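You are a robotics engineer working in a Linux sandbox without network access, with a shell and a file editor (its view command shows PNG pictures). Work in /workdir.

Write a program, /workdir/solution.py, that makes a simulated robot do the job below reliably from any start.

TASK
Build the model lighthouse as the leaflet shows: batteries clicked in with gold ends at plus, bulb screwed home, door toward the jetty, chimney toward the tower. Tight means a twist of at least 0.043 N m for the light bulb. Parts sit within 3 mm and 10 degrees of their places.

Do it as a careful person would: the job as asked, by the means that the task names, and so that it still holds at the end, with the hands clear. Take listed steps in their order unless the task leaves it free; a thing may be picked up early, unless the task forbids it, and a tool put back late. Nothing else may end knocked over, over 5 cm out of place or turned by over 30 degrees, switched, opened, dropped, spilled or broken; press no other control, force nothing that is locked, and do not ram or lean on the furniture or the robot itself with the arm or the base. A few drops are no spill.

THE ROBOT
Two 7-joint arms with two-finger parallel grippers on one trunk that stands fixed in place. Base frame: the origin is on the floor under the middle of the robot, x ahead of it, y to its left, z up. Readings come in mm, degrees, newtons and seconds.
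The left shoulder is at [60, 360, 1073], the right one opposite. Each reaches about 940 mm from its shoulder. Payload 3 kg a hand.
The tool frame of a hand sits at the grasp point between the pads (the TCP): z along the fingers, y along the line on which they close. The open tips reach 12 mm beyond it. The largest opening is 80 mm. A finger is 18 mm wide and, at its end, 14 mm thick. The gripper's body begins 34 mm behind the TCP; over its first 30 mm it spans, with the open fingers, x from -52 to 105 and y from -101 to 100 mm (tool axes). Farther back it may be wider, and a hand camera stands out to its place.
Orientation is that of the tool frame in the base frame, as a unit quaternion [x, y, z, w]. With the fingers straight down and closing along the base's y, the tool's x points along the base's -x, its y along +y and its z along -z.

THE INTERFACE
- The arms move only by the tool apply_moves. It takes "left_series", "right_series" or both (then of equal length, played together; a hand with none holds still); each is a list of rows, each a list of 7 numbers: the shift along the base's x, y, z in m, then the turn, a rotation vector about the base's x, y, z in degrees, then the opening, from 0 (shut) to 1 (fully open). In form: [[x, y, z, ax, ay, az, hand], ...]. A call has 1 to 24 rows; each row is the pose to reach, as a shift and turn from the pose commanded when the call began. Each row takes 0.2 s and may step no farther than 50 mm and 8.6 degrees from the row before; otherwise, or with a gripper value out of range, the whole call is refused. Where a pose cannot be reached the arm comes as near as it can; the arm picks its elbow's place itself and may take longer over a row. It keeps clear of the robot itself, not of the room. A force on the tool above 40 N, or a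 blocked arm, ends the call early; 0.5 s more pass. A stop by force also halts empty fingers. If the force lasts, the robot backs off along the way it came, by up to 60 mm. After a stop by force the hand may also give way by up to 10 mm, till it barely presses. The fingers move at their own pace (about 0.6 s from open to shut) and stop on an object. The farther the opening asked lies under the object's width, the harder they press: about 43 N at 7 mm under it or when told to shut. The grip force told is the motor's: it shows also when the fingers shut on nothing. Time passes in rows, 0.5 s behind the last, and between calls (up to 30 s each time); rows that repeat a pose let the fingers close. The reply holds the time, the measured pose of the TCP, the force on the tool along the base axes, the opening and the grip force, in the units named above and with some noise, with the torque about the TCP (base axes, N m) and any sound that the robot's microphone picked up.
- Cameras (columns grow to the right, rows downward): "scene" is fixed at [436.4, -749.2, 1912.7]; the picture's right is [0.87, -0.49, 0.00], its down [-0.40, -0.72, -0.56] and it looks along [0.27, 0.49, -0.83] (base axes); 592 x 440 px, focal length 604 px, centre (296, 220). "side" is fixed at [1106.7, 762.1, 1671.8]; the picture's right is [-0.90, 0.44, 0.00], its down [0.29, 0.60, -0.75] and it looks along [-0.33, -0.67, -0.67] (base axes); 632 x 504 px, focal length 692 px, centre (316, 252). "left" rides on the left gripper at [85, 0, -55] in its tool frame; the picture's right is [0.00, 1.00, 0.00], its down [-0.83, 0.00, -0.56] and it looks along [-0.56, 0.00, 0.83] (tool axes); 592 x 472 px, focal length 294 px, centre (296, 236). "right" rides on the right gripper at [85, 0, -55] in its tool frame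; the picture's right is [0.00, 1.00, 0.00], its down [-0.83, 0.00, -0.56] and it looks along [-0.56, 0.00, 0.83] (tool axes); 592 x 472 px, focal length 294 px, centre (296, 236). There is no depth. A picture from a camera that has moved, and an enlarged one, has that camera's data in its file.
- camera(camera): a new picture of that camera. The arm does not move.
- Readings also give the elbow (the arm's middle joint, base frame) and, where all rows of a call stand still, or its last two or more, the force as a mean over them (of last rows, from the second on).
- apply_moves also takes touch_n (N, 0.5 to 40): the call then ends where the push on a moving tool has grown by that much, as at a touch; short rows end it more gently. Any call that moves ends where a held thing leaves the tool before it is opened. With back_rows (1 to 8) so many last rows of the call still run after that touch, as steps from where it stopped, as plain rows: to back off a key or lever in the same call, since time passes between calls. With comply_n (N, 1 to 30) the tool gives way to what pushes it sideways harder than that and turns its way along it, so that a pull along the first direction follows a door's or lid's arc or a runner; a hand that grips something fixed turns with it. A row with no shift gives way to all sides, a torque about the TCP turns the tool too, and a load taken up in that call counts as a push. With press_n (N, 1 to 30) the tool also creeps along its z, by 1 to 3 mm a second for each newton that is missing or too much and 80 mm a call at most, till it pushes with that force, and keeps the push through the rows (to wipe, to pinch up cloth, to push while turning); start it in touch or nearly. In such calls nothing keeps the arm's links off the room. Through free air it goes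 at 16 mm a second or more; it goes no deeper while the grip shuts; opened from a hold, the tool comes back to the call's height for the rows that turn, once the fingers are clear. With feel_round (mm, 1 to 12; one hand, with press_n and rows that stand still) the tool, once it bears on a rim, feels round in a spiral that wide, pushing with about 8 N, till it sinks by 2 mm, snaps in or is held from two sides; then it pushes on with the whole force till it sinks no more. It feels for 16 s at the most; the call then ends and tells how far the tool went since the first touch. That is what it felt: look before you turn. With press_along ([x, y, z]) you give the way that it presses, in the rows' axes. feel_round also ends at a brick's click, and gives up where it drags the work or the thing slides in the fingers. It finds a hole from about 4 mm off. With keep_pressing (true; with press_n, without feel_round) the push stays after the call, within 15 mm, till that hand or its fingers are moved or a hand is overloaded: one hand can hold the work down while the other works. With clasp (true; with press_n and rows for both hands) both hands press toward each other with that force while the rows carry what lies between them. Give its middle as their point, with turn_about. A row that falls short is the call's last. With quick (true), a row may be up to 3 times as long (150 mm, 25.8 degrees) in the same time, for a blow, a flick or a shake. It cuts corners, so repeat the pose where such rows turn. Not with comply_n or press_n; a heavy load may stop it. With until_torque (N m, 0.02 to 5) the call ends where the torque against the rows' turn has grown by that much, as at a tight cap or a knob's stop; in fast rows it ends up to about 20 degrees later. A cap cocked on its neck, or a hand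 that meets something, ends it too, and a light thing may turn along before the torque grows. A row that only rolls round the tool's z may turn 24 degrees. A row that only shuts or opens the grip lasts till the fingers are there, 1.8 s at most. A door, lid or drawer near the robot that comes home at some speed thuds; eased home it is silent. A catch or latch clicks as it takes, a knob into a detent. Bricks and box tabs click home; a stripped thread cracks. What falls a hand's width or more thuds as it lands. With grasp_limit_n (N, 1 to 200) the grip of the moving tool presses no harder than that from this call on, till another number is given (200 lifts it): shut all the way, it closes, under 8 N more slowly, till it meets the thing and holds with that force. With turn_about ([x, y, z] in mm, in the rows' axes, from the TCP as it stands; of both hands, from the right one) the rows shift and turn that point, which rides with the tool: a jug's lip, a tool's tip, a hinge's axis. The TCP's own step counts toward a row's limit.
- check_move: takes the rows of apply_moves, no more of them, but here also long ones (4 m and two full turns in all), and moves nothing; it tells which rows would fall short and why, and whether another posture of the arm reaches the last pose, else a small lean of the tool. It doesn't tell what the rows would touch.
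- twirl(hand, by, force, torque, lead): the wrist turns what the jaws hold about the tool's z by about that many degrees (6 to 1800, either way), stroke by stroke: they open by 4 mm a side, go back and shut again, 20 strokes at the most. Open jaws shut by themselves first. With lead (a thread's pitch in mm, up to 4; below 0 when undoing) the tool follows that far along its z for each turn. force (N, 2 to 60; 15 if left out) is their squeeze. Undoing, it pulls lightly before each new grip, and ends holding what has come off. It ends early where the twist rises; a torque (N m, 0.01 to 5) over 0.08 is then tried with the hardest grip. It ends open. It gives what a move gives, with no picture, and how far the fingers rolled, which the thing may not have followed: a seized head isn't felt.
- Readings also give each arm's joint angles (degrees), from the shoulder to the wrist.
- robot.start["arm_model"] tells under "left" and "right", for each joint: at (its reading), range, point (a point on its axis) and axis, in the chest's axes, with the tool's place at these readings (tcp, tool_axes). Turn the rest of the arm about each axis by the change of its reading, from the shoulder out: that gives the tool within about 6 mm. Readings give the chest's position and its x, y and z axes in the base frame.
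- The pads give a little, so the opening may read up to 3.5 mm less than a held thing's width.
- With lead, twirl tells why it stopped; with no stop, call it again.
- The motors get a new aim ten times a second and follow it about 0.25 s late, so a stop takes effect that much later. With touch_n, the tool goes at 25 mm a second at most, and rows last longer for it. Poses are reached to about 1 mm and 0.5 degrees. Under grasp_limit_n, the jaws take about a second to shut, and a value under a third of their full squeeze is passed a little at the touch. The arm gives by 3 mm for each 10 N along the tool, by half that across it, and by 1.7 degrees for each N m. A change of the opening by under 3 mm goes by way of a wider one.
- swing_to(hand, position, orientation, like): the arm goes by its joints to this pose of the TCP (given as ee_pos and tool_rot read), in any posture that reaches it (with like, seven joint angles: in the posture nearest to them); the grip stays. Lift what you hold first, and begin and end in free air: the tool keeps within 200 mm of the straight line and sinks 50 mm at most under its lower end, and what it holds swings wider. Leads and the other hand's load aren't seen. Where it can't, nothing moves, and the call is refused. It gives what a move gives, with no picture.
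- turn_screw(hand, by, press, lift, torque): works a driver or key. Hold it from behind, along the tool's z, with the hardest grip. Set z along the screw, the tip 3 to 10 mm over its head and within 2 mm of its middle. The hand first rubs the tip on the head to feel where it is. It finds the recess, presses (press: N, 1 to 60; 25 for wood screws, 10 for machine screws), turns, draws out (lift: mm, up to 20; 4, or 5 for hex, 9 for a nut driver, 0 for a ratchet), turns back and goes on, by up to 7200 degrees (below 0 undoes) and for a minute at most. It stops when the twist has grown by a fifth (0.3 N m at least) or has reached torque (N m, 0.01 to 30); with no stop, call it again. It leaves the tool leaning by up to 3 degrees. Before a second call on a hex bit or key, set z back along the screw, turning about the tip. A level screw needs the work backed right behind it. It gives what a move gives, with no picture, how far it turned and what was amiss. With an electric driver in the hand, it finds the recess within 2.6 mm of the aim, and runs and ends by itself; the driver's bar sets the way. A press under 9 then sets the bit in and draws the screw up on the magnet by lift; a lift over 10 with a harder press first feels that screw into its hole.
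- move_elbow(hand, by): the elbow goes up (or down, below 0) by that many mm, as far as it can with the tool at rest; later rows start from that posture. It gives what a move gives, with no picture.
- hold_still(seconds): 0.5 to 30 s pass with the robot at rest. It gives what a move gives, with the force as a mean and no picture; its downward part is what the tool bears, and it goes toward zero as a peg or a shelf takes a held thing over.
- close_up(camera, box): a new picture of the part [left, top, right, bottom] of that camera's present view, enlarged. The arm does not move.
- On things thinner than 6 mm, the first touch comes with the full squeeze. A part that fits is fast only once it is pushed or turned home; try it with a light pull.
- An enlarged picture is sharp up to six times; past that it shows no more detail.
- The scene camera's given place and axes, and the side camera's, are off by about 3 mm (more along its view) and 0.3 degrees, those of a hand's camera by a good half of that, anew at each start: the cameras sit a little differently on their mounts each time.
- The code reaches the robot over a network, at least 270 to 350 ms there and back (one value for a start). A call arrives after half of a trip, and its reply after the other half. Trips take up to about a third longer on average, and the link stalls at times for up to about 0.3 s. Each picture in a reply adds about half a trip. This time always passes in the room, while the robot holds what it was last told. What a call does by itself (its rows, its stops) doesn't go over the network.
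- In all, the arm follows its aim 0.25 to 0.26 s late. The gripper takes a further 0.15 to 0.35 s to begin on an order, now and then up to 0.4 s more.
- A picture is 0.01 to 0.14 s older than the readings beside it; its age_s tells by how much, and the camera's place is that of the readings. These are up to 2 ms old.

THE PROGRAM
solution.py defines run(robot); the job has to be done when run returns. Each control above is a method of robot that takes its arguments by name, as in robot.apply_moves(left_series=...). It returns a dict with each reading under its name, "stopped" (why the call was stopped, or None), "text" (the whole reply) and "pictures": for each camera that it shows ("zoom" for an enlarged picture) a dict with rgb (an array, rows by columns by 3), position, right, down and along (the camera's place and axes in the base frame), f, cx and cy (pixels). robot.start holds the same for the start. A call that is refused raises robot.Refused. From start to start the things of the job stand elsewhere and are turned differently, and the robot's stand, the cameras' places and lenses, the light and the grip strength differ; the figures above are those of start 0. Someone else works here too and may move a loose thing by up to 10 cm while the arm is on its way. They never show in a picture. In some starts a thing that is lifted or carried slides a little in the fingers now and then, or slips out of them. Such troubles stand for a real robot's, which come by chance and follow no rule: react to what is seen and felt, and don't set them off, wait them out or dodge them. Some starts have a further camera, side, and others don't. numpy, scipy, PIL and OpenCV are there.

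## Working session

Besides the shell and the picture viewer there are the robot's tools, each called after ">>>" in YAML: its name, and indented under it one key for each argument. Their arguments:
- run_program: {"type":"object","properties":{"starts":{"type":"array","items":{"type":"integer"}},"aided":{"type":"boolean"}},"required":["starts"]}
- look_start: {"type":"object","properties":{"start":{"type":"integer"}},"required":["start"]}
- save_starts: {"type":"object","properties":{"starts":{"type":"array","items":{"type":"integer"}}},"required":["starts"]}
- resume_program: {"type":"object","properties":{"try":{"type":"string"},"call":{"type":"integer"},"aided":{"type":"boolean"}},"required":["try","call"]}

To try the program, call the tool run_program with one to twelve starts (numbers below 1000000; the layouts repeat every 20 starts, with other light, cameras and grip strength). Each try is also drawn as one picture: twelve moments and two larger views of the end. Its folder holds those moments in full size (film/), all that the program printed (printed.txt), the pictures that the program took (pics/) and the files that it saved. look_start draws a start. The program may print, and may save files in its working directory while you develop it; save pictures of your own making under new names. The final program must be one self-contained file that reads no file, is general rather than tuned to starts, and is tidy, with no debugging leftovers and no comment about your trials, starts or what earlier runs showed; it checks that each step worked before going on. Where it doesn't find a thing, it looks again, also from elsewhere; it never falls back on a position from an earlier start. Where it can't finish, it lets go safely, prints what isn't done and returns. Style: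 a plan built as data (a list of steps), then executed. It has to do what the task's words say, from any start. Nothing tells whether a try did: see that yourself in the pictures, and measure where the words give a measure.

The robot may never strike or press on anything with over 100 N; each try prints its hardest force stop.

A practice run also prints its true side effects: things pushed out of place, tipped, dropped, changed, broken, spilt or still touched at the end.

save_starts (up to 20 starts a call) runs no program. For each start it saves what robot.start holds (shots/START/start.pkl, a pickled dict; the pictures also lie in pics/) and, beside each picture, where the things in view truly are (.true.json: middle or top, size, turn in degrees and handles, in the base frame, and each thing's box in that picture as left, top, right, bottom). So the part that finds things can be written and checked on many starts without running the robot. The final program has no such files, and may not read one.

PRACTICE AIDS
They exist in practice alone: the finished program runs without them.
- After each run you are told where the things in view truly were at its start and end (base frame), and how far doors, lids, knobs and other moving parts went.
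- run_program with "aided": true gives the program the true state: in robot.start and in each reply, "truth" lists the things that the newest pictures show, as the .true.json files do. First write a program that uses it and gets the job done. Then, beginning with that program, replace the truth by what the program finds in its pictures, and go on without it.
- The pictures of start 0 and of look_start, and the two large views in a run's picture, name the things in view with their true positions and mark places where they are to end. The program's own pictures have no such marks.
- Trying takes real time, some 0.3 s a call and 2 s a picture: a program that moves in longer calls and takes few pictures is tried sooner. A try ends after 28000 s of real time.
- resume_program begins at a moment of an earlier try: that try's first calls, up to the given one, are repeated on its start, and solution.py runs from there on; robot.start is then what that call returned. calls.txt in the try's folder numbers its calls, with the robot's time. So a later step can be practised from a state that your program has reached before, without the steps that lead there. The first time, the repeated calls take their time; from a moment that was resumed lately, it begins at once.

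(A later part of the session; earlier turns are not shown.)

```bash
cd /workdir; cat build.sh; wc -l src/*.py dev/*.py; cat src/1_geometry.py src/2_kit.py
```

```text
#!/bin/bash
cd /workdir; cat src/[1-9]_*.py > solution.py
for f in "$@"; do cat dev/$f.py >> solution.py; done
python3 -c "import solution" && wc -l solution.py
   140 src/1_geometry.py
   205 src/2_kit.py
   214 src/3_sight.py
   165 src/4_arm.py
   316 src/5_planner.py
   424 src/6_builder.py
    92 dev/base.py
    44 dev/c1.py
    21 dev/e1.py
    26 dev/e2.py
    16 dev/e3.py
    35 dev/e4.py
    29 dev/e5.py
    27 dev/e6.py
    26 dev/e7.py
    11 dev/e8.py
    61 dev/hook.py
    36 dev/m1.py
    16 dev/m2.py
    35 dev/m3.py
    42 dev/m4.py
     8 dev/m5.py
    15 dev/p1.py
    33 dev/p2.py
    16 dev/r1.py
     6 dev/sub.py
    39 dev/t0.py
    12 dev/t1.py
    14 dev/t10.py
    11 dev/t2.py
    10 dev/t3.py
    12 dev/t4.py
    17 dev/t5.py
    24 dev/t6.py
    15 dev/t7.py
    16 dev/t8.py
    11 dev/t9.py
    97 dev/vis0.py
  2337 total
"""Builds the model lighthouse of the leaflet.

The parts are found in the hand cameras' pictures by fitting edge models of them. PLAN lists
the leaflet's steps; for each, a grasp is planned, the part is fetched and set in its seat,
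and the result is checked. Lengths are in mm, angles in degrees, poses are 4x4 matrices.
"""
import itertools
from collections import Counter
from contextlib import suppress
from dataclasses import dataclass, field, replace
from functools import cache

import cv2
import numpy as np
from numpy.linalg import inv, norm
from scipy.ndimage import maximum_filter1d
from scipy.spatial import ConvexHull, KDTree
from scipy.spatial.transform import Rotation

UP = np.array([0.0, 0.0, 1.0])


class Trouble(Exception):
    """Something did not go as meant; the message says what was seen or felt."""


# ---------------------------------------------------------------- geometry

def frame(at=(0, 0, 0), turn=(0, 0, 0)):
    """The pose at a point, turned by a rotation vector."""
    pose = np.eye(4)
    pose[:3, :3] = Rotation.from_rotvec(turn, degrees=True).as_matrix()
    pose[:3, 3] = at
    return pose


def spin(angle):
    return frame(turn=(0, 0, angle))


@cache
def spins(count):
    return np.array([spin(360 * k / count) for k in range(count)])


def raised(pose, height):
    return frame((0, 0, height)) @ pose


def apply(pose, points):
    return np.asarray(points) @ pose[:3, :3].T + pose[:3, 3]


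def turn_between(start, end):
    return Rotation.from_matrix(end[:3, :3] @ start[:3, :3].T).as_rotvec(degrees=True)


def tilt_of(pose):
    return np.degrees(np.arccos(np.clip(pose[2, 2], -1, 1)))


def heading(vector):
    return np.degrees(np.arctan2(vector[1], vector[0]))


def wrap(angle):
    return (angle + 180) % 360 - 180


def rect(length, width, z, x=0, y=0):
    corners = ((-1, -1), (1, -1), (1, 1), (-1, 1))
    return [(x + i * length / 2, y + j * width / 2, z) for i, j in corners]


def ring(diameter, z, x=0, y=0, sides=32):
    angles = np.arange(sides) * 2 * np.pi / sides
    return [(x + diameter / 2 * np.cos(a), y + diameter / 2 * np.sin(a), z) for a in angles]


def block(length, width, bottom, top, x=0, y=0):
    return rect(length, width, bottom, x, y) + rect(length, width, top, x, y)


def lathe(*profile, x=0, y=0, sides=32):
    """A round solid through rings given as (diameter, height)."""
    return [point for diameter, z in profile for point in ring(diameter, z, x, y, sides)]


class Shape:
    """Convex solids, and outlines marked on them as (corners, normal of the face)."""

    def __init__(self, solids, marks=(), see_through=False, spacing=1.5):
        self.faces, edges = [], []
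        for corners in map(np.array, solids):
            hull = ConvexHull(corners)
            if not see_through:
                self.faces.append(np.unique(hull.equations.round(5), axis=0))
            for i, (triangle, neighbours) in enumerate(zip(hull.simplices, hull.neighbors)):
                for k, j in enumerate(neighbours):
                    n, m = hull.equations[[i, j], :3]
                    if i < j and n @ m < 0.9999:
                        edges.append((*corners[np.delete(triangle, k)], n, m, n @ m < 0.68))
        for outline, normal in marks:
            path = np.array(outline + outline[:len(outline) > 2], float)
            edges += [(a, b, normal, normal, True) for a, b in zip(path, path[1:])]
        samples = []
        for a, b, n, m, sharp in edges:
            count = max(1, round(norm(b - a) / spacing))
            samples += [np.r_[a + (b - a) * (i + 0.5) / count, (b - a) / norm(b - a), n, m, sharp]
                        for i in range(count)]
        self.samples = np.array(samples)
        points = self.samples[:, :3]
        self.cloud = points[np.unique((points / 4).round(), axis=0, return_index=True)[1]]
        self.low, self.high = points.min(0), points.max(0)
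        self.middle = (self.low + self.high) / 2
        self.radius = norm(points - self.middle, axis=1).max()

    def hides(self, eye, points):
        """Which of the points lie behind or within the solids, seen from the eye."""
        hidden = np.zeros(len(points), bool)
        for faces in self.faces:
            at_point = points @ faces[:, :3].T + faces[:, 3] + 0.05
            at_eye = faces[:, :3] @ eye + faces[:, 3] + 0.05
            with np.errstate(divide="ignore", invalid="ignore"):
                crossing = at_point / (at_point - at_eye)
            enters = np.where(at_point > 0, np.where(at_eye > 0, 2, crossing), 0).max(1)
            leaves = np.where((at_eye > 0) & (at_point <= 0), crossing, 1).min(1)
            hidden |= enters < leaves
        return hidden

    def edges(self, eye):
        """Points on the edges and silhouettes visible from the eye, and their directions."""
        rows = self.samples
        to_eye = eye - rows[:, :3]
        one, other = (to_eye * rows[:, 6:9]).sum(1) > 0, (to_eye * rows[:, 9:12]).sum(1) > 0
        rows = rows[(one != other) | (one & other & (rows[:, 12] > 0))]
        rows = rows[~self.hides(eye, rows[:, :3])]
        return rows[:, :3], rows[:, 3:6]


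# ---------------------------------------------------------------- the kit

# Ranges of hue (degrees), saturation, and brightness against the picture's median.
COLOURS = {
    "red": ((-15, 12), (0.55, 1), (0.1, 9)),
    "gold": ((30, 55), (0.6, 1), (0.3, 9)),
    "wood": ((20, 55), (0.15, 0.7), (0.25, 9)),
    "green": ((110, 172), (0.3, 1), (0.05, 9)),
    "blue": ((195, 250), (0.28, 1), (0.05, 9)),
    "white": ((-15, 345), (0, 0.3), (0.55, 9)),
    "grey": ((-15, 345), (0, 0.3), (0.2, 9)),
    "black": ((-15, 345), (0, 1), (0, 0.55)),
}


UPRIGHT, OVERTURNED, ON_ITS_SIDE = (0, 0, 0), (0, 180, 0), (0, 90, 0)


@dataclass(frozen=True)
class Grip:
    """A way to hold an upright part, in the part's frame."""
    width: float
    low: float          # height of the fingers' lowest corner
    across: float = 90  # direction in which the fingers close
    aside: float = 0    # shift from the part's middle in that direction
    gap: float = 16     # how much wider the fingers come down
    lean: float = 33    # how far the hand may lean
    cost: float = 0
    risk: float = 0     # the further cost of relying on it all the way to the seat

    def fits(self, opening):
        return -3.5 < opening - self.width < 1.5


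@dataclass(frozen=True, eq=False)
class Kind:
    """A kind of part. Its frame sits in the middle of its underside."""
    name: str
    shape: Shape
    paint: list                 # (colour, points on its surface)
    grips: list = ()
    lies: tuple = (UPRIGHT,)    # the turns in which it can lie on the bare board
    symmetry: int = 0           # in how many turns about z it looks the same; 0 if it is round
    squeeze: float = 15
    stand: Shape = None         # what it lies in when it is laid out

    def ready(self):
        """Its pose over the board when it is laid out."""
        return frame((0, 0, -self.stand.low[2] if self.stand else 0))

    def lying(self, turn):
        """Its pose when, turned like that, it touches a level surface around the origin."""
        x, y, _ = apply(turn, self.shape.middle)
        return frame((-x, -y, -apply(turn, self.shape.cloud)[:, 2].min())) @ turn

    def attitudes(self):
        return [self.lying(frame(turn=turn)) for turn in self.lies]

    def alike(self, pose):
        """In how many turns about the vertical it looks as in that pose; 0 for all."""
        return self.symmetry if abs(pose[2, 2]) > 0.99 else 1

    def turns(self, pose):
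        """The poses that can't be told from that one."""
        return pose @ spins(self.symmetry or 36)

    def colours_from(self, eye):
        """The painted points that are in plain sight from an eye given in the part's frame."""
        eyes = eye + 0.08 * norm(eye) * np.array([(1, 0, 0), (-1, 0, 0), (0, 1, 0), (0, -1, 0)])
        for colour, points in self.paint:
            points = np.array(points, float)
            hidden = np.any([self.shape.hides(e, points + 3 * (e - points) / norm(e))
                             for e in eyes], axis=0)
            if not hidden.all():
                yield colour, points[~hidden]


def dots(diameter, z, x=0, y=0):
    return ring(diameter, z, x, y, sides=8)


def along_x(points, height):
    """Lays what was turned about z along x, with its axis at that height."""
    return [(z, x, y + height) for x, y, z in points]


def drum(name, size, colour):
    top = size - 4.8
    shape = Shape([lathe((size, 0), (top, 24))], [(ring(15.2, 24), UP), (ring(15.2, 0), -UP)])
    paint = [(colour, dots(top - 7, 24) + dots(23, 24) + dots(size - 2.4, 12) + dots(30, 0))]
    return Kind(name, shape, paint, [Grip(size - 2.5, 11)], (UPRIGHT, (0, 95.7, 0), OVERTURNED))


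def cross(x, y, z):
    arm = [(4.5, 1.2, 0), (1.2, 1.2, 0), (1.2, 4.5, 0)]
    return [tuple(p) for k in range(4) for p in apply(frame((x, y, z), (0, 0, 90 * k)), arm)]


def wall_mark(left, right, bottom, top):
    corners = ((left, bottom), (right, bottom), (right, top), (left, top))
    return [(x, -28, z) for x, z in corners], (0, -1, 0)


POST, HOLDER, BAYS = (-52, 20), (42, 20), (8, 32)
ROCK_TOP = [(75.5, -16), (-9.5, -25.6), (-68, -19.9), (-85.5, 1.3), (-87, 33), (-68, 57),
            (16.8, 60.9), (81.4, 53.6), (85.3, 10)]

ISLAND = Kind(
    "island",
    Shape([block(183.7, 135.9, 0, 9.3),
           [(x * k, (y - 19.6) * j + 19.6, z) for x, y in ROCK_TOP
            for k, j, z in ((1, 1, 24), (1.031, 1.049, 9))],
           block(60, 45, 24, 27.3, *HOLDER),
           *([(HOLDER[0] + end * x, y, z) for y in (-2, 42)
              for x, z in ((26, 27.3), (30, 27.3), (30, 39), (28, 39))] for end in (-1, 1)),
           *(block(8, 3, 27.3, 34.3, HOLDER[0], y + side) for y in BAYS for side in (-8.8, 8.8)),
           *(lathe((5, 9), (5, 16), (2, 20), x=x, y=-49, sides=12) for x in (10, 60)),
           lathe((14, 24), (14, 151.5), (12, 154), x=POST[0], y=POST[1])],
          [(ring(10.6, 154, *POST), UP),
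           *((cross(HOLDER[0] + 18, y, 27.3), UP) for y in BAYS),
           *((rect(9, 2.4, 27.3, HOLDER[0] - 18, y), UP) for y in BAYS)]),
    [("blue", [(x, y, 9) for x in (-80, -45, -10, 35, 80) for y in (-58, -40)]),
     ("grey", rect(50, 40, 24, -30, 18) + rect(20, 60, 24, -10, 18))],
    symmetry=1)

BATTERY = Kind(
    "battery",
    Shape([along_x(lathe((13.2, -24.6), (14.2, -24), (14.2, 23.5), (13.2, 24.1)), 7.1),
           along_x(lathe((5, 22), (5, 25.2), sides=12), 7.1)],
          [(along_x(ring(14.2, 9, sides=24) * 2, 7.1)[k:k + 2],
            along_x(ring(2, 0, sides=24), 0)[k]) for k in range(24)]),
    [("blue", rect(20, 7, 13.3, -7) + rect(7, 7, 13.3, -7)), ("gold", rect(6, 6, 13.6, 16.5))],
    [Grip(14.2, 1.5, gap=14, lean=15), Grip(14.2, 5, gap=14, lean=22, cost=3, risk=20),
     Grip(49.8, 2, across=0, aside=0.3, gap=14, risk=np.inf)],
    symmetry=1, stand=Shape([block(30, 19, -0.4, 2.4)]))

JETTY = Kind(
    "jetty",
    Shape([block(74, 24, 0, 13)]),
    [("wood", block(55, 14, 0, 13) + block(18, 14, 0, 13))],
    [Grip(74, 3, across=0), Grip(24, 3, cost=3)], (UPRIGHT, (90, 0, 0), OVERTURNED), symmetry=2)

COTTAGE = Kind(
    "cottage",
    Shape([block(70, 4.2, 0, 32, y=-25.9), block(70, 4.2, 0, 32, y=25.9),
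           block(4, 56, 0, 32, x=-33), block(4, 56, 0, 32, x=33)],
          [wall_mark(14, 26, 1, 24), wall_mark(-9, 3, 15.5, 24), wall_mark(-27, -15, 15.5, 24)]),
    [("white", block(66, 52, 0, 32) + block(22, 52, 0, 32) + block(66, 18, 0, 32)),
     ("green", [(x, -28, z) for x in (18, 22) for z in (9, 12, 15)]),
     ("grey", [(x, 28, z) for x in (-18, -22) for z in (9, 12, 15)])],
    [Grip(56, 14), Grip(70, 14, across=0, cost=3),
     *(Grip(4.2, 19, across, aside, cost=5, risk=10)
       for across, aside in ((90, 25.9), (90, -25.9), (0, 33), (0, -33)))],
    (UPRIGHT, ON_ITS_SIDE, (0, -90, 0), (90, 0, 0), (-90, 0, 0), OVERTURNED), symmetry=1)

ROOF = Kind(
    "roof",
    Shape([block(76, 58, 6, 15) + rect(60, 16.5, 30),
           block(5, 5, 30, 37.5, x=-18) + rect(2, 2, 40, x=-18)]),
    [("red", rect(68, 48, 18.6) + rect(20, 48, 18.6) + rect(8, 6, 30, 18)),
     ("wood", rect(1.5, 1.5, 40, -18))],
    [Grip(58, 7.5), Grip(76, 7.5, across=0, cost=5)], symmetry=1)

CHIMNEY = Kind(
    "chimney",
    Shape([block(14, 14, 0, 20), lathe((8, 20), (7, 26), sides=20)]),
    [("black", rect(2.5, 2.5, 26) + dots(7.5, 23)),
     ("wood", rect(10.5, 10.5, 20) + ring(14, 10, sides=4))],
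    [Grip(14, 9)], (UPRIGHT, ON_ITS_SIDE), symmetry=4, squeeze=10)

DRUMS = [drum(name, 58 - 4.8 * k, ("red", "white")[k % 2]) for k, name in enumerate(
    ("widest drum", "wide drum", "middling drum", "narrow drum", "narrowest drum"))]

GALLERY = Kind(
    "gallery",
    Shape([lathe((54, 0), (54, 15))], [(ring(44, 15), UP)]),
    [("black", dots(49, 15) + dots(36, 15) + dots(54, 7) + dots(40, 0))],
    [Grip(54, 3), Grip(6, 8.5, aside=23.7, gap=12, cost=3, risk=np.inf)],
    (UPRIGHT, ON_ITS_SIDE, OVERTURNED))

BULB = Kind(
    "bulb",
    Shape([lathe((13, 9.5), (17.8, 12), (17.9, 23.6), (14.4, 27.7), (7.5, 30.5), sides=24),
           lathe((4, 0), (9.4, 1.6), (9.4, 10), sides=16)]),
    [("white", dots(10, 29.5) + dots(17.9, 20))],
    [Grip(18, 15, lean=0)], (ON_ITS_SIDE, (0, 70, 0)), squeeze=10,
    stand=Shape([lathe((34, -3), (34, 9))]))

LANTERN = Kind(
    "lantern",
    Shape([lathe((38, 0), (38, 34))],
          [(ring(32, 34), UP), (ring(32, 0), UP), (ring(38, 0), UP)], see_through=True),
    [], [Grip(38, 15)], (UPRIGHT, ON_ITS_SIDE), squeeze=10)

DOME = Kind(
    "dome",
    Shape([lathe((43.6, 7.7), (43.6, 16.4), (6.1, 30.2)),
           lathe((6.1, 30.2), (8.1, 33.2), (3.8, 37), sides=16), lathe((28, 0), (31, 7.7))]),
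    [("green", dots(32, 20.7) + dots(43.6, 12) + dots(37, 7.7)), ("gold", rect(2, 2, 37))],
    [Grip(43.6, 6.5)], (UPRIGHT, (0, 134, 0), ON_ITS_SIDE))

# In the order of the search: the faint ones last, when the others' places are ruled out.
KINDS = [DOME, *DRUMS, GALLERY, ROOF, BATTERY, BULB, CHIMNEY, COTTAGE, JETTY, LANTERN]
```

```bash
cd /workdir; cat src/3_*.py
```

```text
# ---------------------------------------------------------------- sight

FINGERTIPS_SLOPE = 0.27     # how far under a hand camera's axis the fingers come into sight


def thinned(rows, count):
    return rows[np.linspace(0, len(rows) - 1, count).astype(int)]


class View:
    """A picture and the pose of its camera. Screens are (shape, pose) that may hide things."""

    def __init__(self, picture, pose, screens=()):
        self.pose, self.screens = pose, list(screens)
        self.f, self.centre = picture["f"], np.array([picture["cx"], picture["cy"]]) - 0.5
        self.image = cv2.GaussianBlur(picture["rgb"].astype(np.float32), (0, 0), 0.8)
        self.size = np.array(self.image.shape[1::-1])
        hue, saturation, value = cv2.split(cv2.cvtColor(self.image, cv2.COLOR_RGB2HSV))
        self.tones = (hue + 15) % 360 - 15, saturation, value / np.quantile(value, 0.6)

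    def pixels(self, seen):
        """Where points given in the camera's frame appear."""
        return self.centre + self.f * seen[..., :2] / np.maximum(seen[..., 2:], 1)

    def inside(self, pixels, margin=3):
        return ((pixels > margin) & (pixels < self.size - 1 - margin)).all(-1)

    def sample(self, image, pixels):
        return cv2.remap(image, pixels.astype(np.float32), None, cv2.INTER_LINEAR)

    def index(self, pixels):
        whole = np.clip(pixels + 0.5, 0, self.size - 1).astype(int)
        return whole[..., 1], whole[..., 0]

    def mask(self, colour):
        within = [(low <= tone) & (tone <= high)
                  for tone, (low, high) in zip(self.tones, COLOURS[colour])]
        return np.all(within, axis=0).astype(np.float32)

    def shows(self, seen):
        """Which points, given in the camera's frame, are in the picture and not screened."""
        shown = self.inside(self.pixels(seen))
        for shape, pose in self.screens:
            into = inv(pose) @ self.pose
            shown[shown] = ~shape.hides(into[:3, 3], apply(into, seen[shown]))
        return shown

    def normals(self, seen, directions):
        along = self.pixels(seen + 0.01 * directions) - self.pixels(seen)
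        return along[:, ::-1] * [-1, 1] / (norm(along, axis=1, keepdims=True) + 1e-9)

    def outline(self, shape, place):
        """The visible edge points of a shape placed in the camera's frame, pixels and normals."""
        points, directions = shape.edges(inv(place)[:3, 3])
        shown = self.shows(apply(place, points))
        if shown.sum() < 12:
            raise Trouble("the thing is out of the camera's sight")
        seen, directions = apply(place, points[shown]), directions[shown] @ place[:3, :3].T
        return points[shown], self.pixels(seen), self.normals(seen, directions)

    def likely(self, shape, place, spread, count=6):
        """Sets of numbers, about within spread of zero, with which place puts a shape on edges."""
        middle = place(0 * spread)
        points, pixels, normals = (thinned(rows, 120) for rows in self.outline(shape, middle))
        slopes = np.array([self.pixels(apply(place(0.1 * e), points)) - pixels
                           for e in np.eye(len(spread))]) / 0.1
        tries = 0.8 * spread * np.random.default_rng(0).normal(size=(5000, len(spread)))
        moved = (pixels + np.tensordot(tries, slopes, 1)).astype(np.float32)
        slack = 1.2 * self.f / apply(middle, shape.middle)[2]
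        scores = self.support(self.edge_strength(slack), moved, normals)
        found = []
        for _ in range(count):
            top = scores.argmax()
            found.append(tries[top])
            scores[norm(moved[:, ::10] - moved[top, ::10], axis=2).max(1) < 1.5 * slack] = -1
        return found

    def match(self, shape, place, reach):
        """Pairs the edges of a shape, placed in the camera's frame, with edges in the picture.

        Gives the shape's points, the pixels found, the normals there, weights and mm per pixel.
        """
        points, pixels, normals = self.outline(shape, place)
        scale = apply(place, points)[:, 2] / self.f
        span = int(max(3, reach / np.median(scale))) + 1
        steps = np.arange(-span, span + 1)
        across = pixels[:, None] + steps[:, None] * normals[:, None]
        sideways = 1.5 * normals[:, None, ::-1] * [1, -1]
        profile = sum(self.sample(self.image, across + k * sideways) for k in (-1, 0, 1)) / 3
        slope = norm(profile[:, 2:] - profile[:, :-2], axis=2)
        contrast = slope / (profile[:, 1:-1].mean(2) + 40)
        peaks = (slope[:, 1:-1] >= slope[:, 2:]) & (slope[:, 1:-1] > slope[:, :-2])
        merit = np.sqrt(contrast[:, 1:-1]) * peaks * np.exp(-(steps[2:-2] / span) ** 2)
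        row, best = np.arange(len(points)), merit.argmax(1) + 1
        a, b, c = (slope[row, best + k] for k in (-1, 0, 1))
        offset = steps[best + 1] + np.clip((a - c) / np.minimum(a - 2 * b + c, -1e-6), -1, 1) / 2
        weights = np.clip(contrast[row, best] / 0.2, 0, 1) * (merit.max(1) > 0)
        return points, pixels + offset[:, None] * normals, normals, weights, scale

    def colouring(self, kind, pose):
        """How well the picture has the colours of a part in that pose, from 0 to 1."""
        place, merit = inv(self.pose) @ pose, 1
        for colour, points in kind.colours_from(inv(place)[:3, 3]):
            seen = apply(place, points)
            pixels = self.pixels(seen[self.shows(seen)])
            if len(pixels):
                merit *= 0.4 + 0.6 * self.mask(colour)[self.index(pixels)].mean()
        return merit

    def spot(self, kind, attitude, taken, count, least):
        """The likeliest poses of a part, clear of those taken: the attitude, shifted and spun."""
        step, into = 2 + kind.shape.radius // 40, inv(self.pose)
        offsets = np.arange(-400, 400, step)
        grid = np.array(np.meshgrid(offsets, offsets, 0)).reshape(3, -1).T
        grid[:, :2] += self.pose[:2, 3]
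        seen = apply(into, grid + apply(attitude, kind.shape.middle))
        shown = self.inside(self.pixels(seen)) & (seen[:, 1] < FINGERTIPS_SLOPE * seen[:, 2])
        grid, seen = grid[shown], seen[shown]
        for part in taken:
            grid = grid[~part.covers(grid)]
        if not len(grid):
            return []
        origins = apply(into, grid).astype(np.float32)
        typical = np.median(origins, axis=0)
        strength = self.edge_strength(step * self.f / np.median(seen[:, 2]))
        above = apply(inv(attitude), 1e4 * UP)
        masks = [(self.mask(colour), apply(attitude, points))
                 for colour, points in kind.colours_from(above)]
        points, directions = (thinned(rows, 70) for rows in kind.shape.edges(above))
        points, directions = apply(attitude, points), directions @ attitude[:3, :3].T
        alike = kind.alike(attitude)
        turns = int(1.3 * kind.shape.radius / alike) + 2 if alike else 1
        best, best_yaw = np.zeros(len(grid)), np.zeros(len(grid))
        for yaw in np.arange(turns) * 360 / turns / max(alike, 1):
            turn = (into @ spin(yaw))[:3, :3].T
            alive, score = np.arange(len(grid)), np.ones(len(grid))
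            for mask, painted in masks:
                share = mask[self.index(self.pixels(origins[alive, None] + painted @ turn))].mean(1)
                alive, score = alive[share > 0.45], (score * np.sqrt(share))[share > 0.45]
            outlines = self.pixels(origins[alive, None] + points @ turn)
            score *= self.support(strength, outlines,
                                  self.normals(typical + points @ turn, directions @ turn))
            better = score > best[alive]
            best[alive[better]], best_yaw[alive[better]] = score[better], yaw
        poses = []
        while len(poses) < count and best.max() > least:
            top = best.argmax()
            poses.append(frame(grid[top], (0, 0, best_yaw[top])) @ attitude)
            best[norm(grid - grid[top], axis=1) < 12] = 0
        return poses

    def edge_strength(self, slack):
        """For eight directions of its normal, how clear an edge lies within slack pixels."""
        image = np.log(cv2.GaussianBlur(self.image, (0, 0), slack / 5) + 40)
        dx, dy = (cv2.Scharr(image, -1, *order) / 16 for order in ((1, 0), (0, 1)))
        slopes = [norm(np.cos(a) * dx + np.sin(a) * dy, axis=2) for a in np.arange(8) * np.pi / 8]
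        window = np.ones((2 * int(slack / 2) + 1,) * 2)
        maps = np.array([cv2.dilate(np.maximum(slopes[k] - slopes[k - 4], 0), window)
                         for k in range(8)])
        maps = maps / (maps + 0.1)
        return maps - 0.5 * maps.mean(0)

    def support(self, strength, outlines, normals):
        """How well the picture's edges bear out each of the outlines."""
        directions = (heading(normals.T) / 22.5).round().astype(int) % 8
        return strength[(directions, *self.index(outlines))].mean(1)


def fit(sights, spread, start, reaches=(2, 1.4, 1, 0.6, 0.4)):
    """The numbers that best lay shapes on their pictures, and the share of edges that agree.

    A sight is (view, shape, place); place turns the numbers into the shape's pose in the
    camera's frame. The numbers are expected to lie within spread of zero.
    """
    numbers, prior = start, 1 / np.square(spread)
    for reach in reaches:
        matches = [(view, place, view.match(shape, place(numbers), reach))
                   for view, shape, place in sights]

        def misses(x):
            return np.concatenate([
                ((view.pixels(apply(place(x), points)) - found) * normals).sum(1) * scale
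                for view, place, (points, found, normals, _, scale) in matches])

        trust = np.concatenate([match[3] for _, _, match in matches])
        miss, change = misses(numbers), 0 * numbers
        slopes = np.array([misses(numbers + 0.01 * e) - miss for e in np.eye(len(spread))]).T / 0.01
        for tolerance in (1, 0.6, 0.4, 0.3, 0.3):
            weights = trust / (1 + ((miss + slopes @ change) / (tolerance * reach)) ** 2) ** 2
            change = -np.linalg.solve(slopes.T @ (slopes * weights[:, None]) + np.diag(prior),
                                      slopes.T @ (weights * miss) + prior * numbers)
        numbers = numbers + change
    return numbers, np.mean(np.sqrt(trust) * (abs(miss + slopes @ change) < 0.35))


def locate(view, shape, guess, spread, axes=np.eye(4)):
    """Refines a pose by shifts and turns along those axes. Gives it and the edges' agreement."""
    pivot = axes.copy()
    pivot[:3, 3] = apply(guess, shape.middle)
    before, after = inv(view.pose) @ pivot, inv(pivot) @ guess
    spread = np.maximum(spread, 1e-3)

    def place(x):
        return before @ frame(x[:3], x[3:]) @ after

    try:
        fits = [fit([(view, shape, place)], spread, start)
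                for start in (0 * spread, *view.likely(shape, place, spread))]
    except Trouble:
        return guess, 0
    numbers, agreement = max(fits, key=lambda result: result[1])
    return view.pose @ place(numbers), agreement
```

```bash
cd /workdir; cat src/4_arm.py src/5_planner.py
```

```text
# ---------------------------------------------------------------- the arms

FINGERS_DOWN = np.diag([-1.0, 1.0, -1.0, 1.0])
WIDEST = 80
LONGEST_STRETCH = 708

# The hand in the tool frame: a finger as (thickness, from z, to z), the rest as boxes.
FINGER = [(15, 3, 12), (17.5, -8, 3), (27, -34, -8)]
FINGER_SHAPE = Shape([block(18, thick, *span, y=thick / 2) for thick, *span in FINGER])
HAND = [((-32, -101, -100), (32, 101, -34)), ((-52, -16, -70), (-30, 16, -34)),
        ((32, -22, -85), (110, 22, -40)), ((-60, -60, -270), (60, 60, -100))]
HAND_CORNERS = np.array([corner for box in HAND for corner in itertools.product(*zip(*box))])


def tool_pose(at, yaw, roll=0, tilt=0):
    """Fingers down, then swung toward the camera's side by tilt and turned by yaw."""
    return frame(at) @ spin(yaw) @ frame(turn=(roll, tilt, 0)) @ FINGERS_DOWN


def path_through(stances, stride):
    """Tool poses from the first stance (left out) through the others, at most a stride apart."""
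    poses = []
    for a, b in zip(stances, stances[1:]):
        count = int(max(norm((b - a)[:3]) / stride, norm((b - a)[3:]) / 7.5)) + 1
        poses += [tool_pose(s[:3], *s[3:]) for s in np.linspace(a, b, count + 1)[1:]]
    return poses


def hand_boxes(narrowest, widest):
    """The room that the hand takes while its opening goes from one width to the other."""
    fingers = [np.sort([(-9, side * narrowest / 2, top), (9, side * (widest / 2 + thick), tip)], 0)
               for thick, top, tip in FINGER for side in (-1, 1)]
    return np.array(HAND + fingers, float)


def headroom(pose, boxes, cloud, margin):
    """How far above the pose the boxes, coming straight down, get within margin of the cloud."""
    reach = abs(boxes[:, 1] - boxes[:, 0] + 2 * margin) @ abs(pose[:3, :3]).T / 2
    middles = apply(pose, boxes.mean(1))
    low, high = (middles - reach).min(0), (middles + reach).max(0) + 1000 * UP
    cloud = cloud[((low < cloud) & (cloud < high)).all(1)]
    up = np.where(abs(pose[2, :3]) < 1e-6, 1e-6, pose[2, :3])
    points = apply(inv(pose), cloud)[:, None]
    one, other = (points - boxes[:, 0] + margin) / up, (points - boxes[:, 1] - margin) / up
    enters, leaves = np.minimum(one, other).max(2), np.maximum(one, other).min(2)
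    return leaves[enters < leaves].max(initial=-np.inf)


def camera_turn(picture):
    axes = np.array([picture[axis] for axis in ("right", "down", "along")]).T
    return frame(turn=Rotation.from_matrix(axes).as_rotvec(degrees=True))


class Arm:
    """One arm with its gripper and camera."""

    def __init__(self, robot, side):
        self.robot, self.side, self.sign = robot, side, 1 if side == "left" else -1
        start, picture = robot.start, robot.start["pictures"][side]
        self.shoulder = np.add(start["chest position"], start["arm_model"][side]["point"][1])
        self.rest = tool_pose(self.shoulder + (390, 90 * self.sign, -20), -90 * self.sign)
        self.opening = WIDEST
        self.note(start)
        self.lens = inv(self.pose) @ frame(picture["position"]) @ camera_turn(picture)
        self.mounting = inv(camera_turn(picture)) @ frame(-self.pose[:3, 3]) @ self.pose
        self.whole_view = View(picture, self.pose @ self.lens)

    def note(self, reply):
        turn = Rotation.from_quat(reply[f"{self.side}_tool_rot"]).as_rotvec(degrees=True)
        self.pose = frame(reply[f"{self.side}_ee_pos"], turn)
        self.width = reply[f"{self.side}_gripper_width"]
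        self.reply = reply

    @property
    def eye(self):
        return (self.pose @ self.lens)[:3, 3]

    @property
    def resting(self):
        return norm(self.pose[:3, 3] - self.rest[:3, 3]) < 10

    def stance(self, pose):
        """Poses as x, y, z, yaw, roll and tilt; the yaw is unwound into the wrist's range."""
        x, y, z, at = (pose @ FINGERS_DOWN).T[:, :3]
        middle = heading((at.T - self.shoulder).T) - 45 * self.sign
        yaw = middle + wrap(heading((x[0] + y[1], x[1] - y[0])) - middle)
        scale = np.degrees(1) / np.sinc(np.arccos(np.clip(z[2], -0.99, 1)) / np.pi)
        return np.array([*at, yaw, scale * y[2], -scale * x[2]]).T

    def strain(self, poses):
        """How awkward the poses are for the arm; infinite where they are beyond its reach."""
        along, inward = poses[:, :3, 2], self.shoulder - poses[:, :3, 3]
        wound = abs(self.stance(poses)[:, 3] - heading(-inward.T) + 45 * self.sign)
        inward = inward + 207 * along
        ahead = (inward * along).sum(1)
        stretch = np.hypot(ahead, norm(inward - ahead[:, None] * along, axis=1) - 88)
        return np.where((stretch > LONGEST_STRETCH) | (wound > 152), np.inf,
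                        np.maximum(stretch - 670, 0) / 12 + (wound / 150) ** 4)

    def play(self, poses, **options):
        """Runs through the poses. Tells whether a touch ended the move."""
        start = self.pose
        for first in range(0, len(poses), 22):
            batch = poses[first:first + 22]
            rows = [[*(pose[:3, 3] - start[:3, 3]) / 1000, *turn_between(start, pose),
                     self.opening / WIDEST] for pose in batch]
            self.note(self.robot.apply_moves(**{f"{self.side}_series": rows}, **options))
            stopped, start = self.reply["stopped"], batch[-1]
            if stopped and "touch_n" in options and "changed by" in stopped:
                return True
            if stopped:
                raise Trouble(f"the {self.side} arm stopped: {stopped}")
        return False

    def go(self, *waypoints, stride=40, **options):
        """Moves along straight lines and comes to rest. Tells whether a touch ended the move."""
        poses = path_through(self.stance(np.array([self.pose, *waypoints])), stride)
        return self.play(poses + 2 * poses[-1:], **options)

    def lift(self, height, stride=10):
        self.go(raised(self.pose, height), stride=stride)

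    def settle(self, goal, tolerance=0.4):
        """Moves to a pose nearby and corrects what the arm misses it by."""
        for _ in range(6):
            self.go(goal, stride=15)
            miss = self.pose[:3, 3] - goal[:3, 3]
            if norm(miss[:2]) < tolerance and norm(turn_between(self.pose, goal)) < 1:
                return
        if norm(miss) > 3:
            raise Trouble(f"the {self.side} arm stays {norm(miss):.0f} mm short of its aim")

    def set_opening(self, opening, **options):
        self.opening = min(opening, WIDEST)
        self.play([self.pose] * 2, **options)

    def holds(self, grip):
        """Whether the shut fingers still have the thing between them."""
        self.note(self.robot.hold_still(seconds=1))
        return grip.fits(self.width)

    def twirl(self, **options):
        """Turns what the fingers hold. Tells whether it got tight."""
        self.note(self.robot.twirl(hand=self.side, **options))
        self.opening = self.width
        return "torque" in (self.reply["stopped"] or "")

    def view(self, around=None, radius=0, screens=()):
        """A new picture of the hand's camera: whole, or enlarged around a point."""
        if around is None:
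            picture = self.robot.camera(camera=self.side)["pictures"][self.side]
        else:
            whole, seen = self.whole_view, apply(inv(self.pose @ self.lens), around)
            half = max(whole.f * radius / max(seen[2], 1), 40) * np.array([1.25, 1])
            box = np.clip(whole.pixels(seen) + [-half, half], 0, whole.size).round().astype(int)
            if (box[1] - box[0]).min() < 40:
                raise Trouble("the place is out of the camera's sight")
            picture = self.robot.close_up(camera=self.side, box=box.ravel().tolist())
            picture = picture["pictures"]["zoom"]
        self.pose = frame(self.pose[:3, 3]) @ camera_turn(picture) @ self.mounting
        fingers = [(FINGER_SHAPE, self.pose @ spin(side) @ frame((0, self.width / 2, 0)))
                   for side in (0, 180)]
        return View(picture, self.pose @ self.lens, [*fingers, *screens])


# ---------------------------------------------------------------- planning

TILTS = (0, 8, -8, 15, -15, 22, -22, 28, 33)    # of the hand against an upright part
LETTING_GO = 7      # how far the fingers open to let go
SWAY = 10           # the room left for a part to slide or swing in the fingers
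RELAY = 6           # the cost of laying a part down on its way


@dataclass(eq=False)
class Part:
    kind: Kind
    pose: np.ndarray
    built_in: bool = False

    @property
    def cloud(self):
        return apply(self.pose, self.kind.shape.cloud)

    @property
    def middle(self):
        return apply(self.pose, self.kind.shape.middle)

    def covers(self, points):
        """Which points lie over or under the part."""
        shape = self.kind.shape
        level = np.c_[points[:, :2], np.full(len(points), self.middle[2])]
        return (abs(apply(inv(self.pose), level) - shape.middle) < shape.high - shape.middle).all(1)


@dataclass(eq=False)
class Site:
    """What is known of the work place: the island, the parts, and the area that they lay in."""
    parts: list
    area: tuple = ((-np.inf, -np.inf), (np.inf, np.inf))
    stands: list = field(default_factory=list)

    @property
    def island(self):
        return self.parts[0]

    @property
    def floor(self):
        return self.island.pose[2, 3]

    def cloud(self):
        return np.vstack([part.cloud for part in self.parts] + self.stands)

    def loose(self, kind):
        return [part for part in self.parts if part.kind is kind and not part.built_in]

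    def forget(self, part):
        self.parts = [other for other in self.parts if other is not part]

    def without(self, part):
        return replace(self, parts=[other for other in self.parts if other is not part])

    def move_island(self, pose):
        change = pose @ inv(self.island.pose)
        for part in self.parts:
            if part.built_in:
                part.pose = change @ part.pose

    def screens(self, eye, point, radius, without=None):
        """The parts that may hide from the eye what lies within radius of the point."""
        sight = np.linspace(eye, point, 30)
        return [(part.kind.shape, part.pose) for part in self.parts if part is not without
                and norm(sight - part.middle, axis=1).min() < radius + part.kind.shape.radius]

    def mark_area(self):
        """Notes the area that the kit takes up, and the stands that parts lie in."""
        cloud = self.cloud()[:, :2]
        self.area = cloud.min(0) - 4, cloud.max(0) + 4
        self.stands = [apply(part.pose, part.kind.stand.cloud) for part in self.parts
                       if part.kind.stand and tilt_of(part.pose) < 10]

    def outside(self, points):
        """How far the points lie outside the kit's area."""
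        return np.maximum(self.area[0] - points[..., :2], points[..., :2] - self.area[1]).max(-1)

    def sunk(self, points):
        """How deep the points dip into the clutter that may lie beside and behind the kit."""
        beyond = self.outside(np.maximum(points, (self.area[0][0], -np.inf, 0)))
        return (self.floor + 14 + np.clip(0.7 * beyond, 0, 70) - points[..., 2]).max(-1)

    def clearings(self, part, shoulders, attitudes, count):
        """Poses for a part in free places of the board: near it, roomy and within easy reach."""
        others, radius = KDTree(self.cloud()[:, :2]), part.kind.shape.radius
        spots = np.mgrid[tuple(slice(low, high, 8) for low, high in zip(*self.area))]
        spots = spots.reshape(2, -1).T
        spots = spots[(self.outside(spots) < -0.6 * radius)
                      & ~np.any([other.covers(spots) for other in self.parts], axis=0)]
        room = others.query(spots)[0] - radius
        reach = KDTree(np.array(shoulders)[:, :2]).query(spots)[0]
        costs = (norm(spots - part.middle[:2], axis=1) + 4 * np.maximum(45 - room, 0)
                 + 2 * np.maximum(reach - 720, 0))
        chosen, poses = [], []
        for spot in spots[room > -0.2 * radius][costs[room > -0.2 * radius].argsort()]:
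            if len(chosen) < count and all(norm(spot - other) > 35 for other in chosen):
                chosen.append(spot)
        for spot, attitude in itertools.product(chosen, attitudes):
            alike = part.kind.alike(attitude)
            for yaw in np.arange(0, 360 / alike, 45) if alike else [0]:
                pose = frame((*spot, self.floor)) @ spin(heading(self.island.pose[:, 0]) + yaw)
                cloud = apply(pose @ attitude, part.kind.shape.cloud)
                if self.outside(cloud).max() < 0 and others.query(cloud[:, :2])[0].min() > 10:
                    poses.append(pose @ attitude)
        return poses


@dataclass(eq=False)
class Grasp:
    """How a part is held and, once that is planned, where it is taken and set down."""
    arm: Arm
    part: Part
    grip: Grip
    hold: np.ndarray            # the part's pose in the tool frame
    cost: float
    pick: np.ndarray = None     # the part's pose where it is taken, in the turn that suits the hand
    place: np.ndarray = None    # the same where it is let go
    rise: float = 0             # how high over that place the hand has to stop
    rest: np.ndarray = None     # the pose that it then comes to on the board; None in its seat

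    @property
    def opening(self):
        return min(self.grip.width + self.grip.gap, WIDEST)

    def tool(self, pose, height=0):
        """The tool's pose with the part at that height over a pose."""
        return raised(pose @ inv(self.hold), height)


def cheapest(grasps):
    feasible = [grasp for grasp in grasps if grasp and grasp.cost < np.inf]
    return min(feasible, key=lambda grasp: grasp.cost, default=None)


def plain_holds(kind, grip):
    """Tool poses, in the part's frame, that come from its top; with their costs."""
    for tilt in TILTS:
        if abs(tilt) <= grip.lean:
            sine, cosine = np.sin(np.radians(tilt)), np.cos(np.radians(tilt))
            at = (6 * sine, 0, grip.low + 12 * cosine + 9 * abs(sine))
            yield tool_pose(at, 0, tilt=tilt), 0


def slanting_holds(kind, grip):
    """Tool poses that come from any side, for a part that has fallen over; with their costs."""
    if abs(grip.aside) < 1 and kind.lies != (UPRIGHT,):
        waist = (0, 0, np.clip(kind.shape.middle[2], grip.low + 4, grip.low + 6.5))
        cloud = apply(spin(90 - grip.across), kind.shape.cloud)
        for tilt in range(-180, 180, 12):
            tool = tool_pose(waist, 0, tilt=tilt)
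            back = max(0, -30 - apply(inv(tool), cloud)[:, 2].min())
            for x, z, cost in ((0, 0, 2), (0, 7, 3), (6, 8, 4), (-6, 8, 4)):
                yield tool @ frame((x, 0, -max(z, back))), cost


class Planner:
    """Plans how a part gets to its seat: straight, or laid down and taken anew on the way."""

    def __init__(self, site, arms, part, shunned=()):
        self.site, self.arms, self.part, self.shunned = site.without(part), arms, part, shunned
        self.kind, self.cloud = part.kind, self.site.cloud()

    def grasps(self, *families):
        found = []
        for arm, grip, family in itertools.product(self.arms, self.kind.grips, families):
            for side in (0, 180) if self.kind.symmetry == 1 or grip.aside else (0,):
                axes = spin(grip.across - 90) @ frame((0, grip.aside, 0), (0, 0, side))
                found += [Grasp(arm, self.part, grip, inv(axes @ tool), grip.cost + cost)
                          for tool, cost in family(self.kind, replace(grip, across=grip.across + side))]
        return found

    def clearings(self, attitudes, count):
        return self.site.clearings(self.part, [arm.shoulder for arm in self.arms], attitudes, count)

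    def awkwardness(self, grasp, poses, opening):
        """The costs of having the part in these poses, apart from the things around it."""
        arm, tools = grasp.arm, poses @ inv(grasp.hold)
        corners = (tools[:, :3, :3] @ HAND_CORNERS.T + tools[:, :3, 3:]).transpose(0, 2, 1)
        tips = tools[:, 2, :3] @ np.transpose(rect(18, opening + 30, 12)) + tools[:, 2, 3:]
        bottom = (poses[:, 2, :3] @ self.kind.shape.cloud.T + poses[:, 2, 3:]).min(1)
        grounded = (corners[..., 2].min(1) < self.site.floor + 5) | (tips.min(1) < bottom + 0.5)
        *_, roll, tilt = arm.stance(tools).T
        costs = (np.maximum(arm.strain(tools), arm.strain(raised(tools, 80))) + abs(roll) / 5
                 + np.maximum(self.site.sunk(corners), 0) / 10 + np.maximum(tilt / 24, -tilt / 14))
        for who, tool in self.shunned:
            near = abs(tools - tool)[:, :3] < (0.3, 0.3, 0.3, 15)
            costs += 4 * (who is arm) * near.all((1, 2))
        return np.where(grounded, np.inf, costs)

    def approach(self, grasp, poses, opening, fall=0, extra=0):
        """Of these poses of the part, the one that the hand comes down to best.

        Gives the cost, the pose, and how far above it (at most by fall) the hand must stop.
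        """
        best, tools = (np.inf, None, 0), poses @ inv(grasp.hold)
        usable = (abs(tools[:, 2, 1]) < 0.45) & (tools[:, 2, 2] < 0.1)
        if not usable.any():
            return best
        poses, tools, boxes = poses[usable], tools[usable], hand_boxes(grasp.grip.width, opening)
        costs = self.awkwardness(grasp, poses, opening) + (extra + 0 * usable)[usable]
        for k in costs.argsort()[:40]:
            if costs[k] >= best[0]:
                break
            for margin, price in ((1, 4), (2.5, 2), (4, 1), (8, 0)):
                rise = max(0, headroom(tools[k], boxes, self.cloud, margin))
                if rise > fall:
                    break
                if costs[k] + price + 4 * rise / (fall + 1) < best[0]:
                    best = costs[k] + price + 4 * rise / (fall + 1), poses[k], rise
        return best

    def taking(self, grasp, pose):
        cost, pick, _ = self.approach(grasp, self.kind.turns(pose), grasp.opening)
        return grasp.cost + cost, pick

    def seating(self, grasp, seat, fall):
        cost, place, rise = self.approach(
            grasp, self.kind.turns(seat), grasp.grip.width + LETTING_GO, fall, grasp.grip.risk)
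        return replace(grasp, cost=cost, place=place, rise=rise, rest=None)

    def leanings(self, rest):
        """The poses from which the part, let go, sinks to that rest; and their costs."""
        spot = frame((*apply(rest, self.kind.shape.middle)[:2], self.site.floor))
        leans = (12, 22) if tilt_of(rest) < 10 else (12,)
        turns = [UPRIGHT] + [apply(spin(heading(rest[:, 1]) + side), (lean, 0, 0))
                             for lean in leans for side in range(0, 360, 45)]
        poses = [self.kind.turns(spot @ self.kind.lying(frame(turn=turn) @ rest)) for turn in turns]
        return np.concatenate(poses), np.repeat(norm(turns, axis=1) / 2.5, len(poses[0]))

    def laying(self, grasp, rest, poses, extra=0):
        cost, place, _ = self.approach(grasp, poses, grasp.grip.width + LETTING_GO, extra=extra)
        return replace(grasp, cost=cost, place=place, rise=0, rest=rest)

    def search(self, grasps, rests, seat, fall, leaning=False, held=None):
        """The first move of the cheapest way to the seat, with the part laid down at any rests."""
        landings = [self.leanings(rest) if leaning else (self.kind.turns(rest),) for rest in rests]
        taking = cache(lambda grasp, k: self.taking(grasp, rests[k])[0])
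        laying = cache(lambda grasp, k: self.laying(grasp, rests[k], *landings[k]))
        firsts = {held: (0, held.pick)} if held else {
            grasp: self.taking(grasp, self.part.pose) for grasp in grasps}
        firsts = {grasp: first for grasp, first in firsts.items() if first[0] < np.inf}
        if not firsts:
            return None
        onward = {grasp: self.seating(grasp, seat, fall)
                  for grasp in ([*grasps, *firsts] if rests else firsts)}
        for _ in range(3 if leaning else 1):
            ends = {grasp: end.cost for grasp, end in onward.items() if end.cost < np.inf}
            for k in range(len(rests)):
                rest_of_way = RELAY + min((taking(grasp, k) + cost for grasp, cost in ends.items()),
                                          default=np.inf)
                for grasp in onward if leaning else firsts:
                    if rest_of_way < onward[grasp].cost:
                        move = laying(grasp, k)
                        if move.cost + rest_of_way < onward[grasp].cost:
                            onward[grasp] = replace(move, cost=move.cost + rest_of_way)
            best = cheapest(replace(onward[grasp], pick=pick, cost=cost + onward[grasp].cost)
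                            for grasp, (cost, pick) in firsts.items())
            if best:
                return best

    def next_move(self, seat, fall, held=None):
        """The next move on the part's way to its seat, or None if there is no way."""
        plain = self.grasps(plain_holds)
        move = self.search(plain, [], seat, fall, held=held)
        if not move or move.cost > 16:
            upright = [attitude for attitude in self.kind.attitudes() if tilt_of(attitude) < 10]
            move = self.search(plain, self.clearings(upright, 6), seat, fall, held=held)
        return move or self.search(self.grasps(plain_holds, slanting_holds),
                                   self.clearings(self.kind.attitudes(), 3), seat, fall, True, held)

    def move_aside(self):
        """The best move that lays the part upright somewhere else, or None."""
        upright = [attitude for attitude in self.kind.attitudes() if tilt_of(attitude) < 10]
        rests = [rest for rest in self.clearings(upright, 6)
                 if norm(rest[:2, 3] - self.part.pose[:2, 3]) > 40]
        moves = []
        for grasp in self.grasps(plain_holds):
            cost, pick = self.taking(grasp, self.part.pose)
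            if cost < np.inf:
                move = cheapest(self.laying(grasp, rest, self.kind.turns(rest)) for rest in rests)
                moves.append(move and replace(move, pick=pick, cost=cost + move.cost))
        return cheapest(moves)


def route(site, arm, goal, held):
    """Poses on the way to a goal, clear of all things. A part is carried as low as may be."""
    boxes, lowest = hand_boxes(0, arm.width if held else WIDEST), HAND_CORNERS
    cloud = site.without(held and held.part).cloud()
    start, end = arm.stance(arm.pose), arm.stance(goal)
    if held:
        load = apply(held.hold, held.part.kind.shape.cloud)
        boxes = np.r_[boxes, [[load.min(0) - SWAY, load.max(0) + SWAY]]]
        start[2] = end[2] = min(start[2], end[2])

    def over(stances):
        path = np.array(path_through([stances[0], *stances], 16 if held else 24))
        needs = [max(0, headroom(pose, boxes, cloud, 12), site.sunk(apply(pose, lowest)) + 30,
                     site.sunk(apply(pose, load)) + 6 if held else 0) for pose in path]
        heights = maximum_filter1d(path[:, 2, 3] + needs, 3)
        path[:, 2, 3] = np.minimum(np.maximum.accumulate(heights),
                                   np.maximum.accumulate(heights[::-1])[::-1])
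        return path

    paths = [over([start, end])]
    if held and paths[0][:, 2, 3].max() > start[2] + 50 and norm((end - start)[:2]) > 100:
        sideways = np.cross(UP, (end - start)[:3]) / norm((end - start)[:3])
        for shift, turn in itertools.product((0, -35, 35, -70, 70), (0, -45, 45, -90, 90)):
            detour = np.linspace(start, end, 6)[[1, 4]] + (*(shift * sideways), turn, 0, 0)
            path = over([start, *detour, end])
            if arm.strain(path).max() < np.inf and site.outside(detour).max() < 0:
                paths.append(path)
    return [*min(paths, key=lambda path: (path[:, 2, 3] - site.floor).sum()), goal]
```

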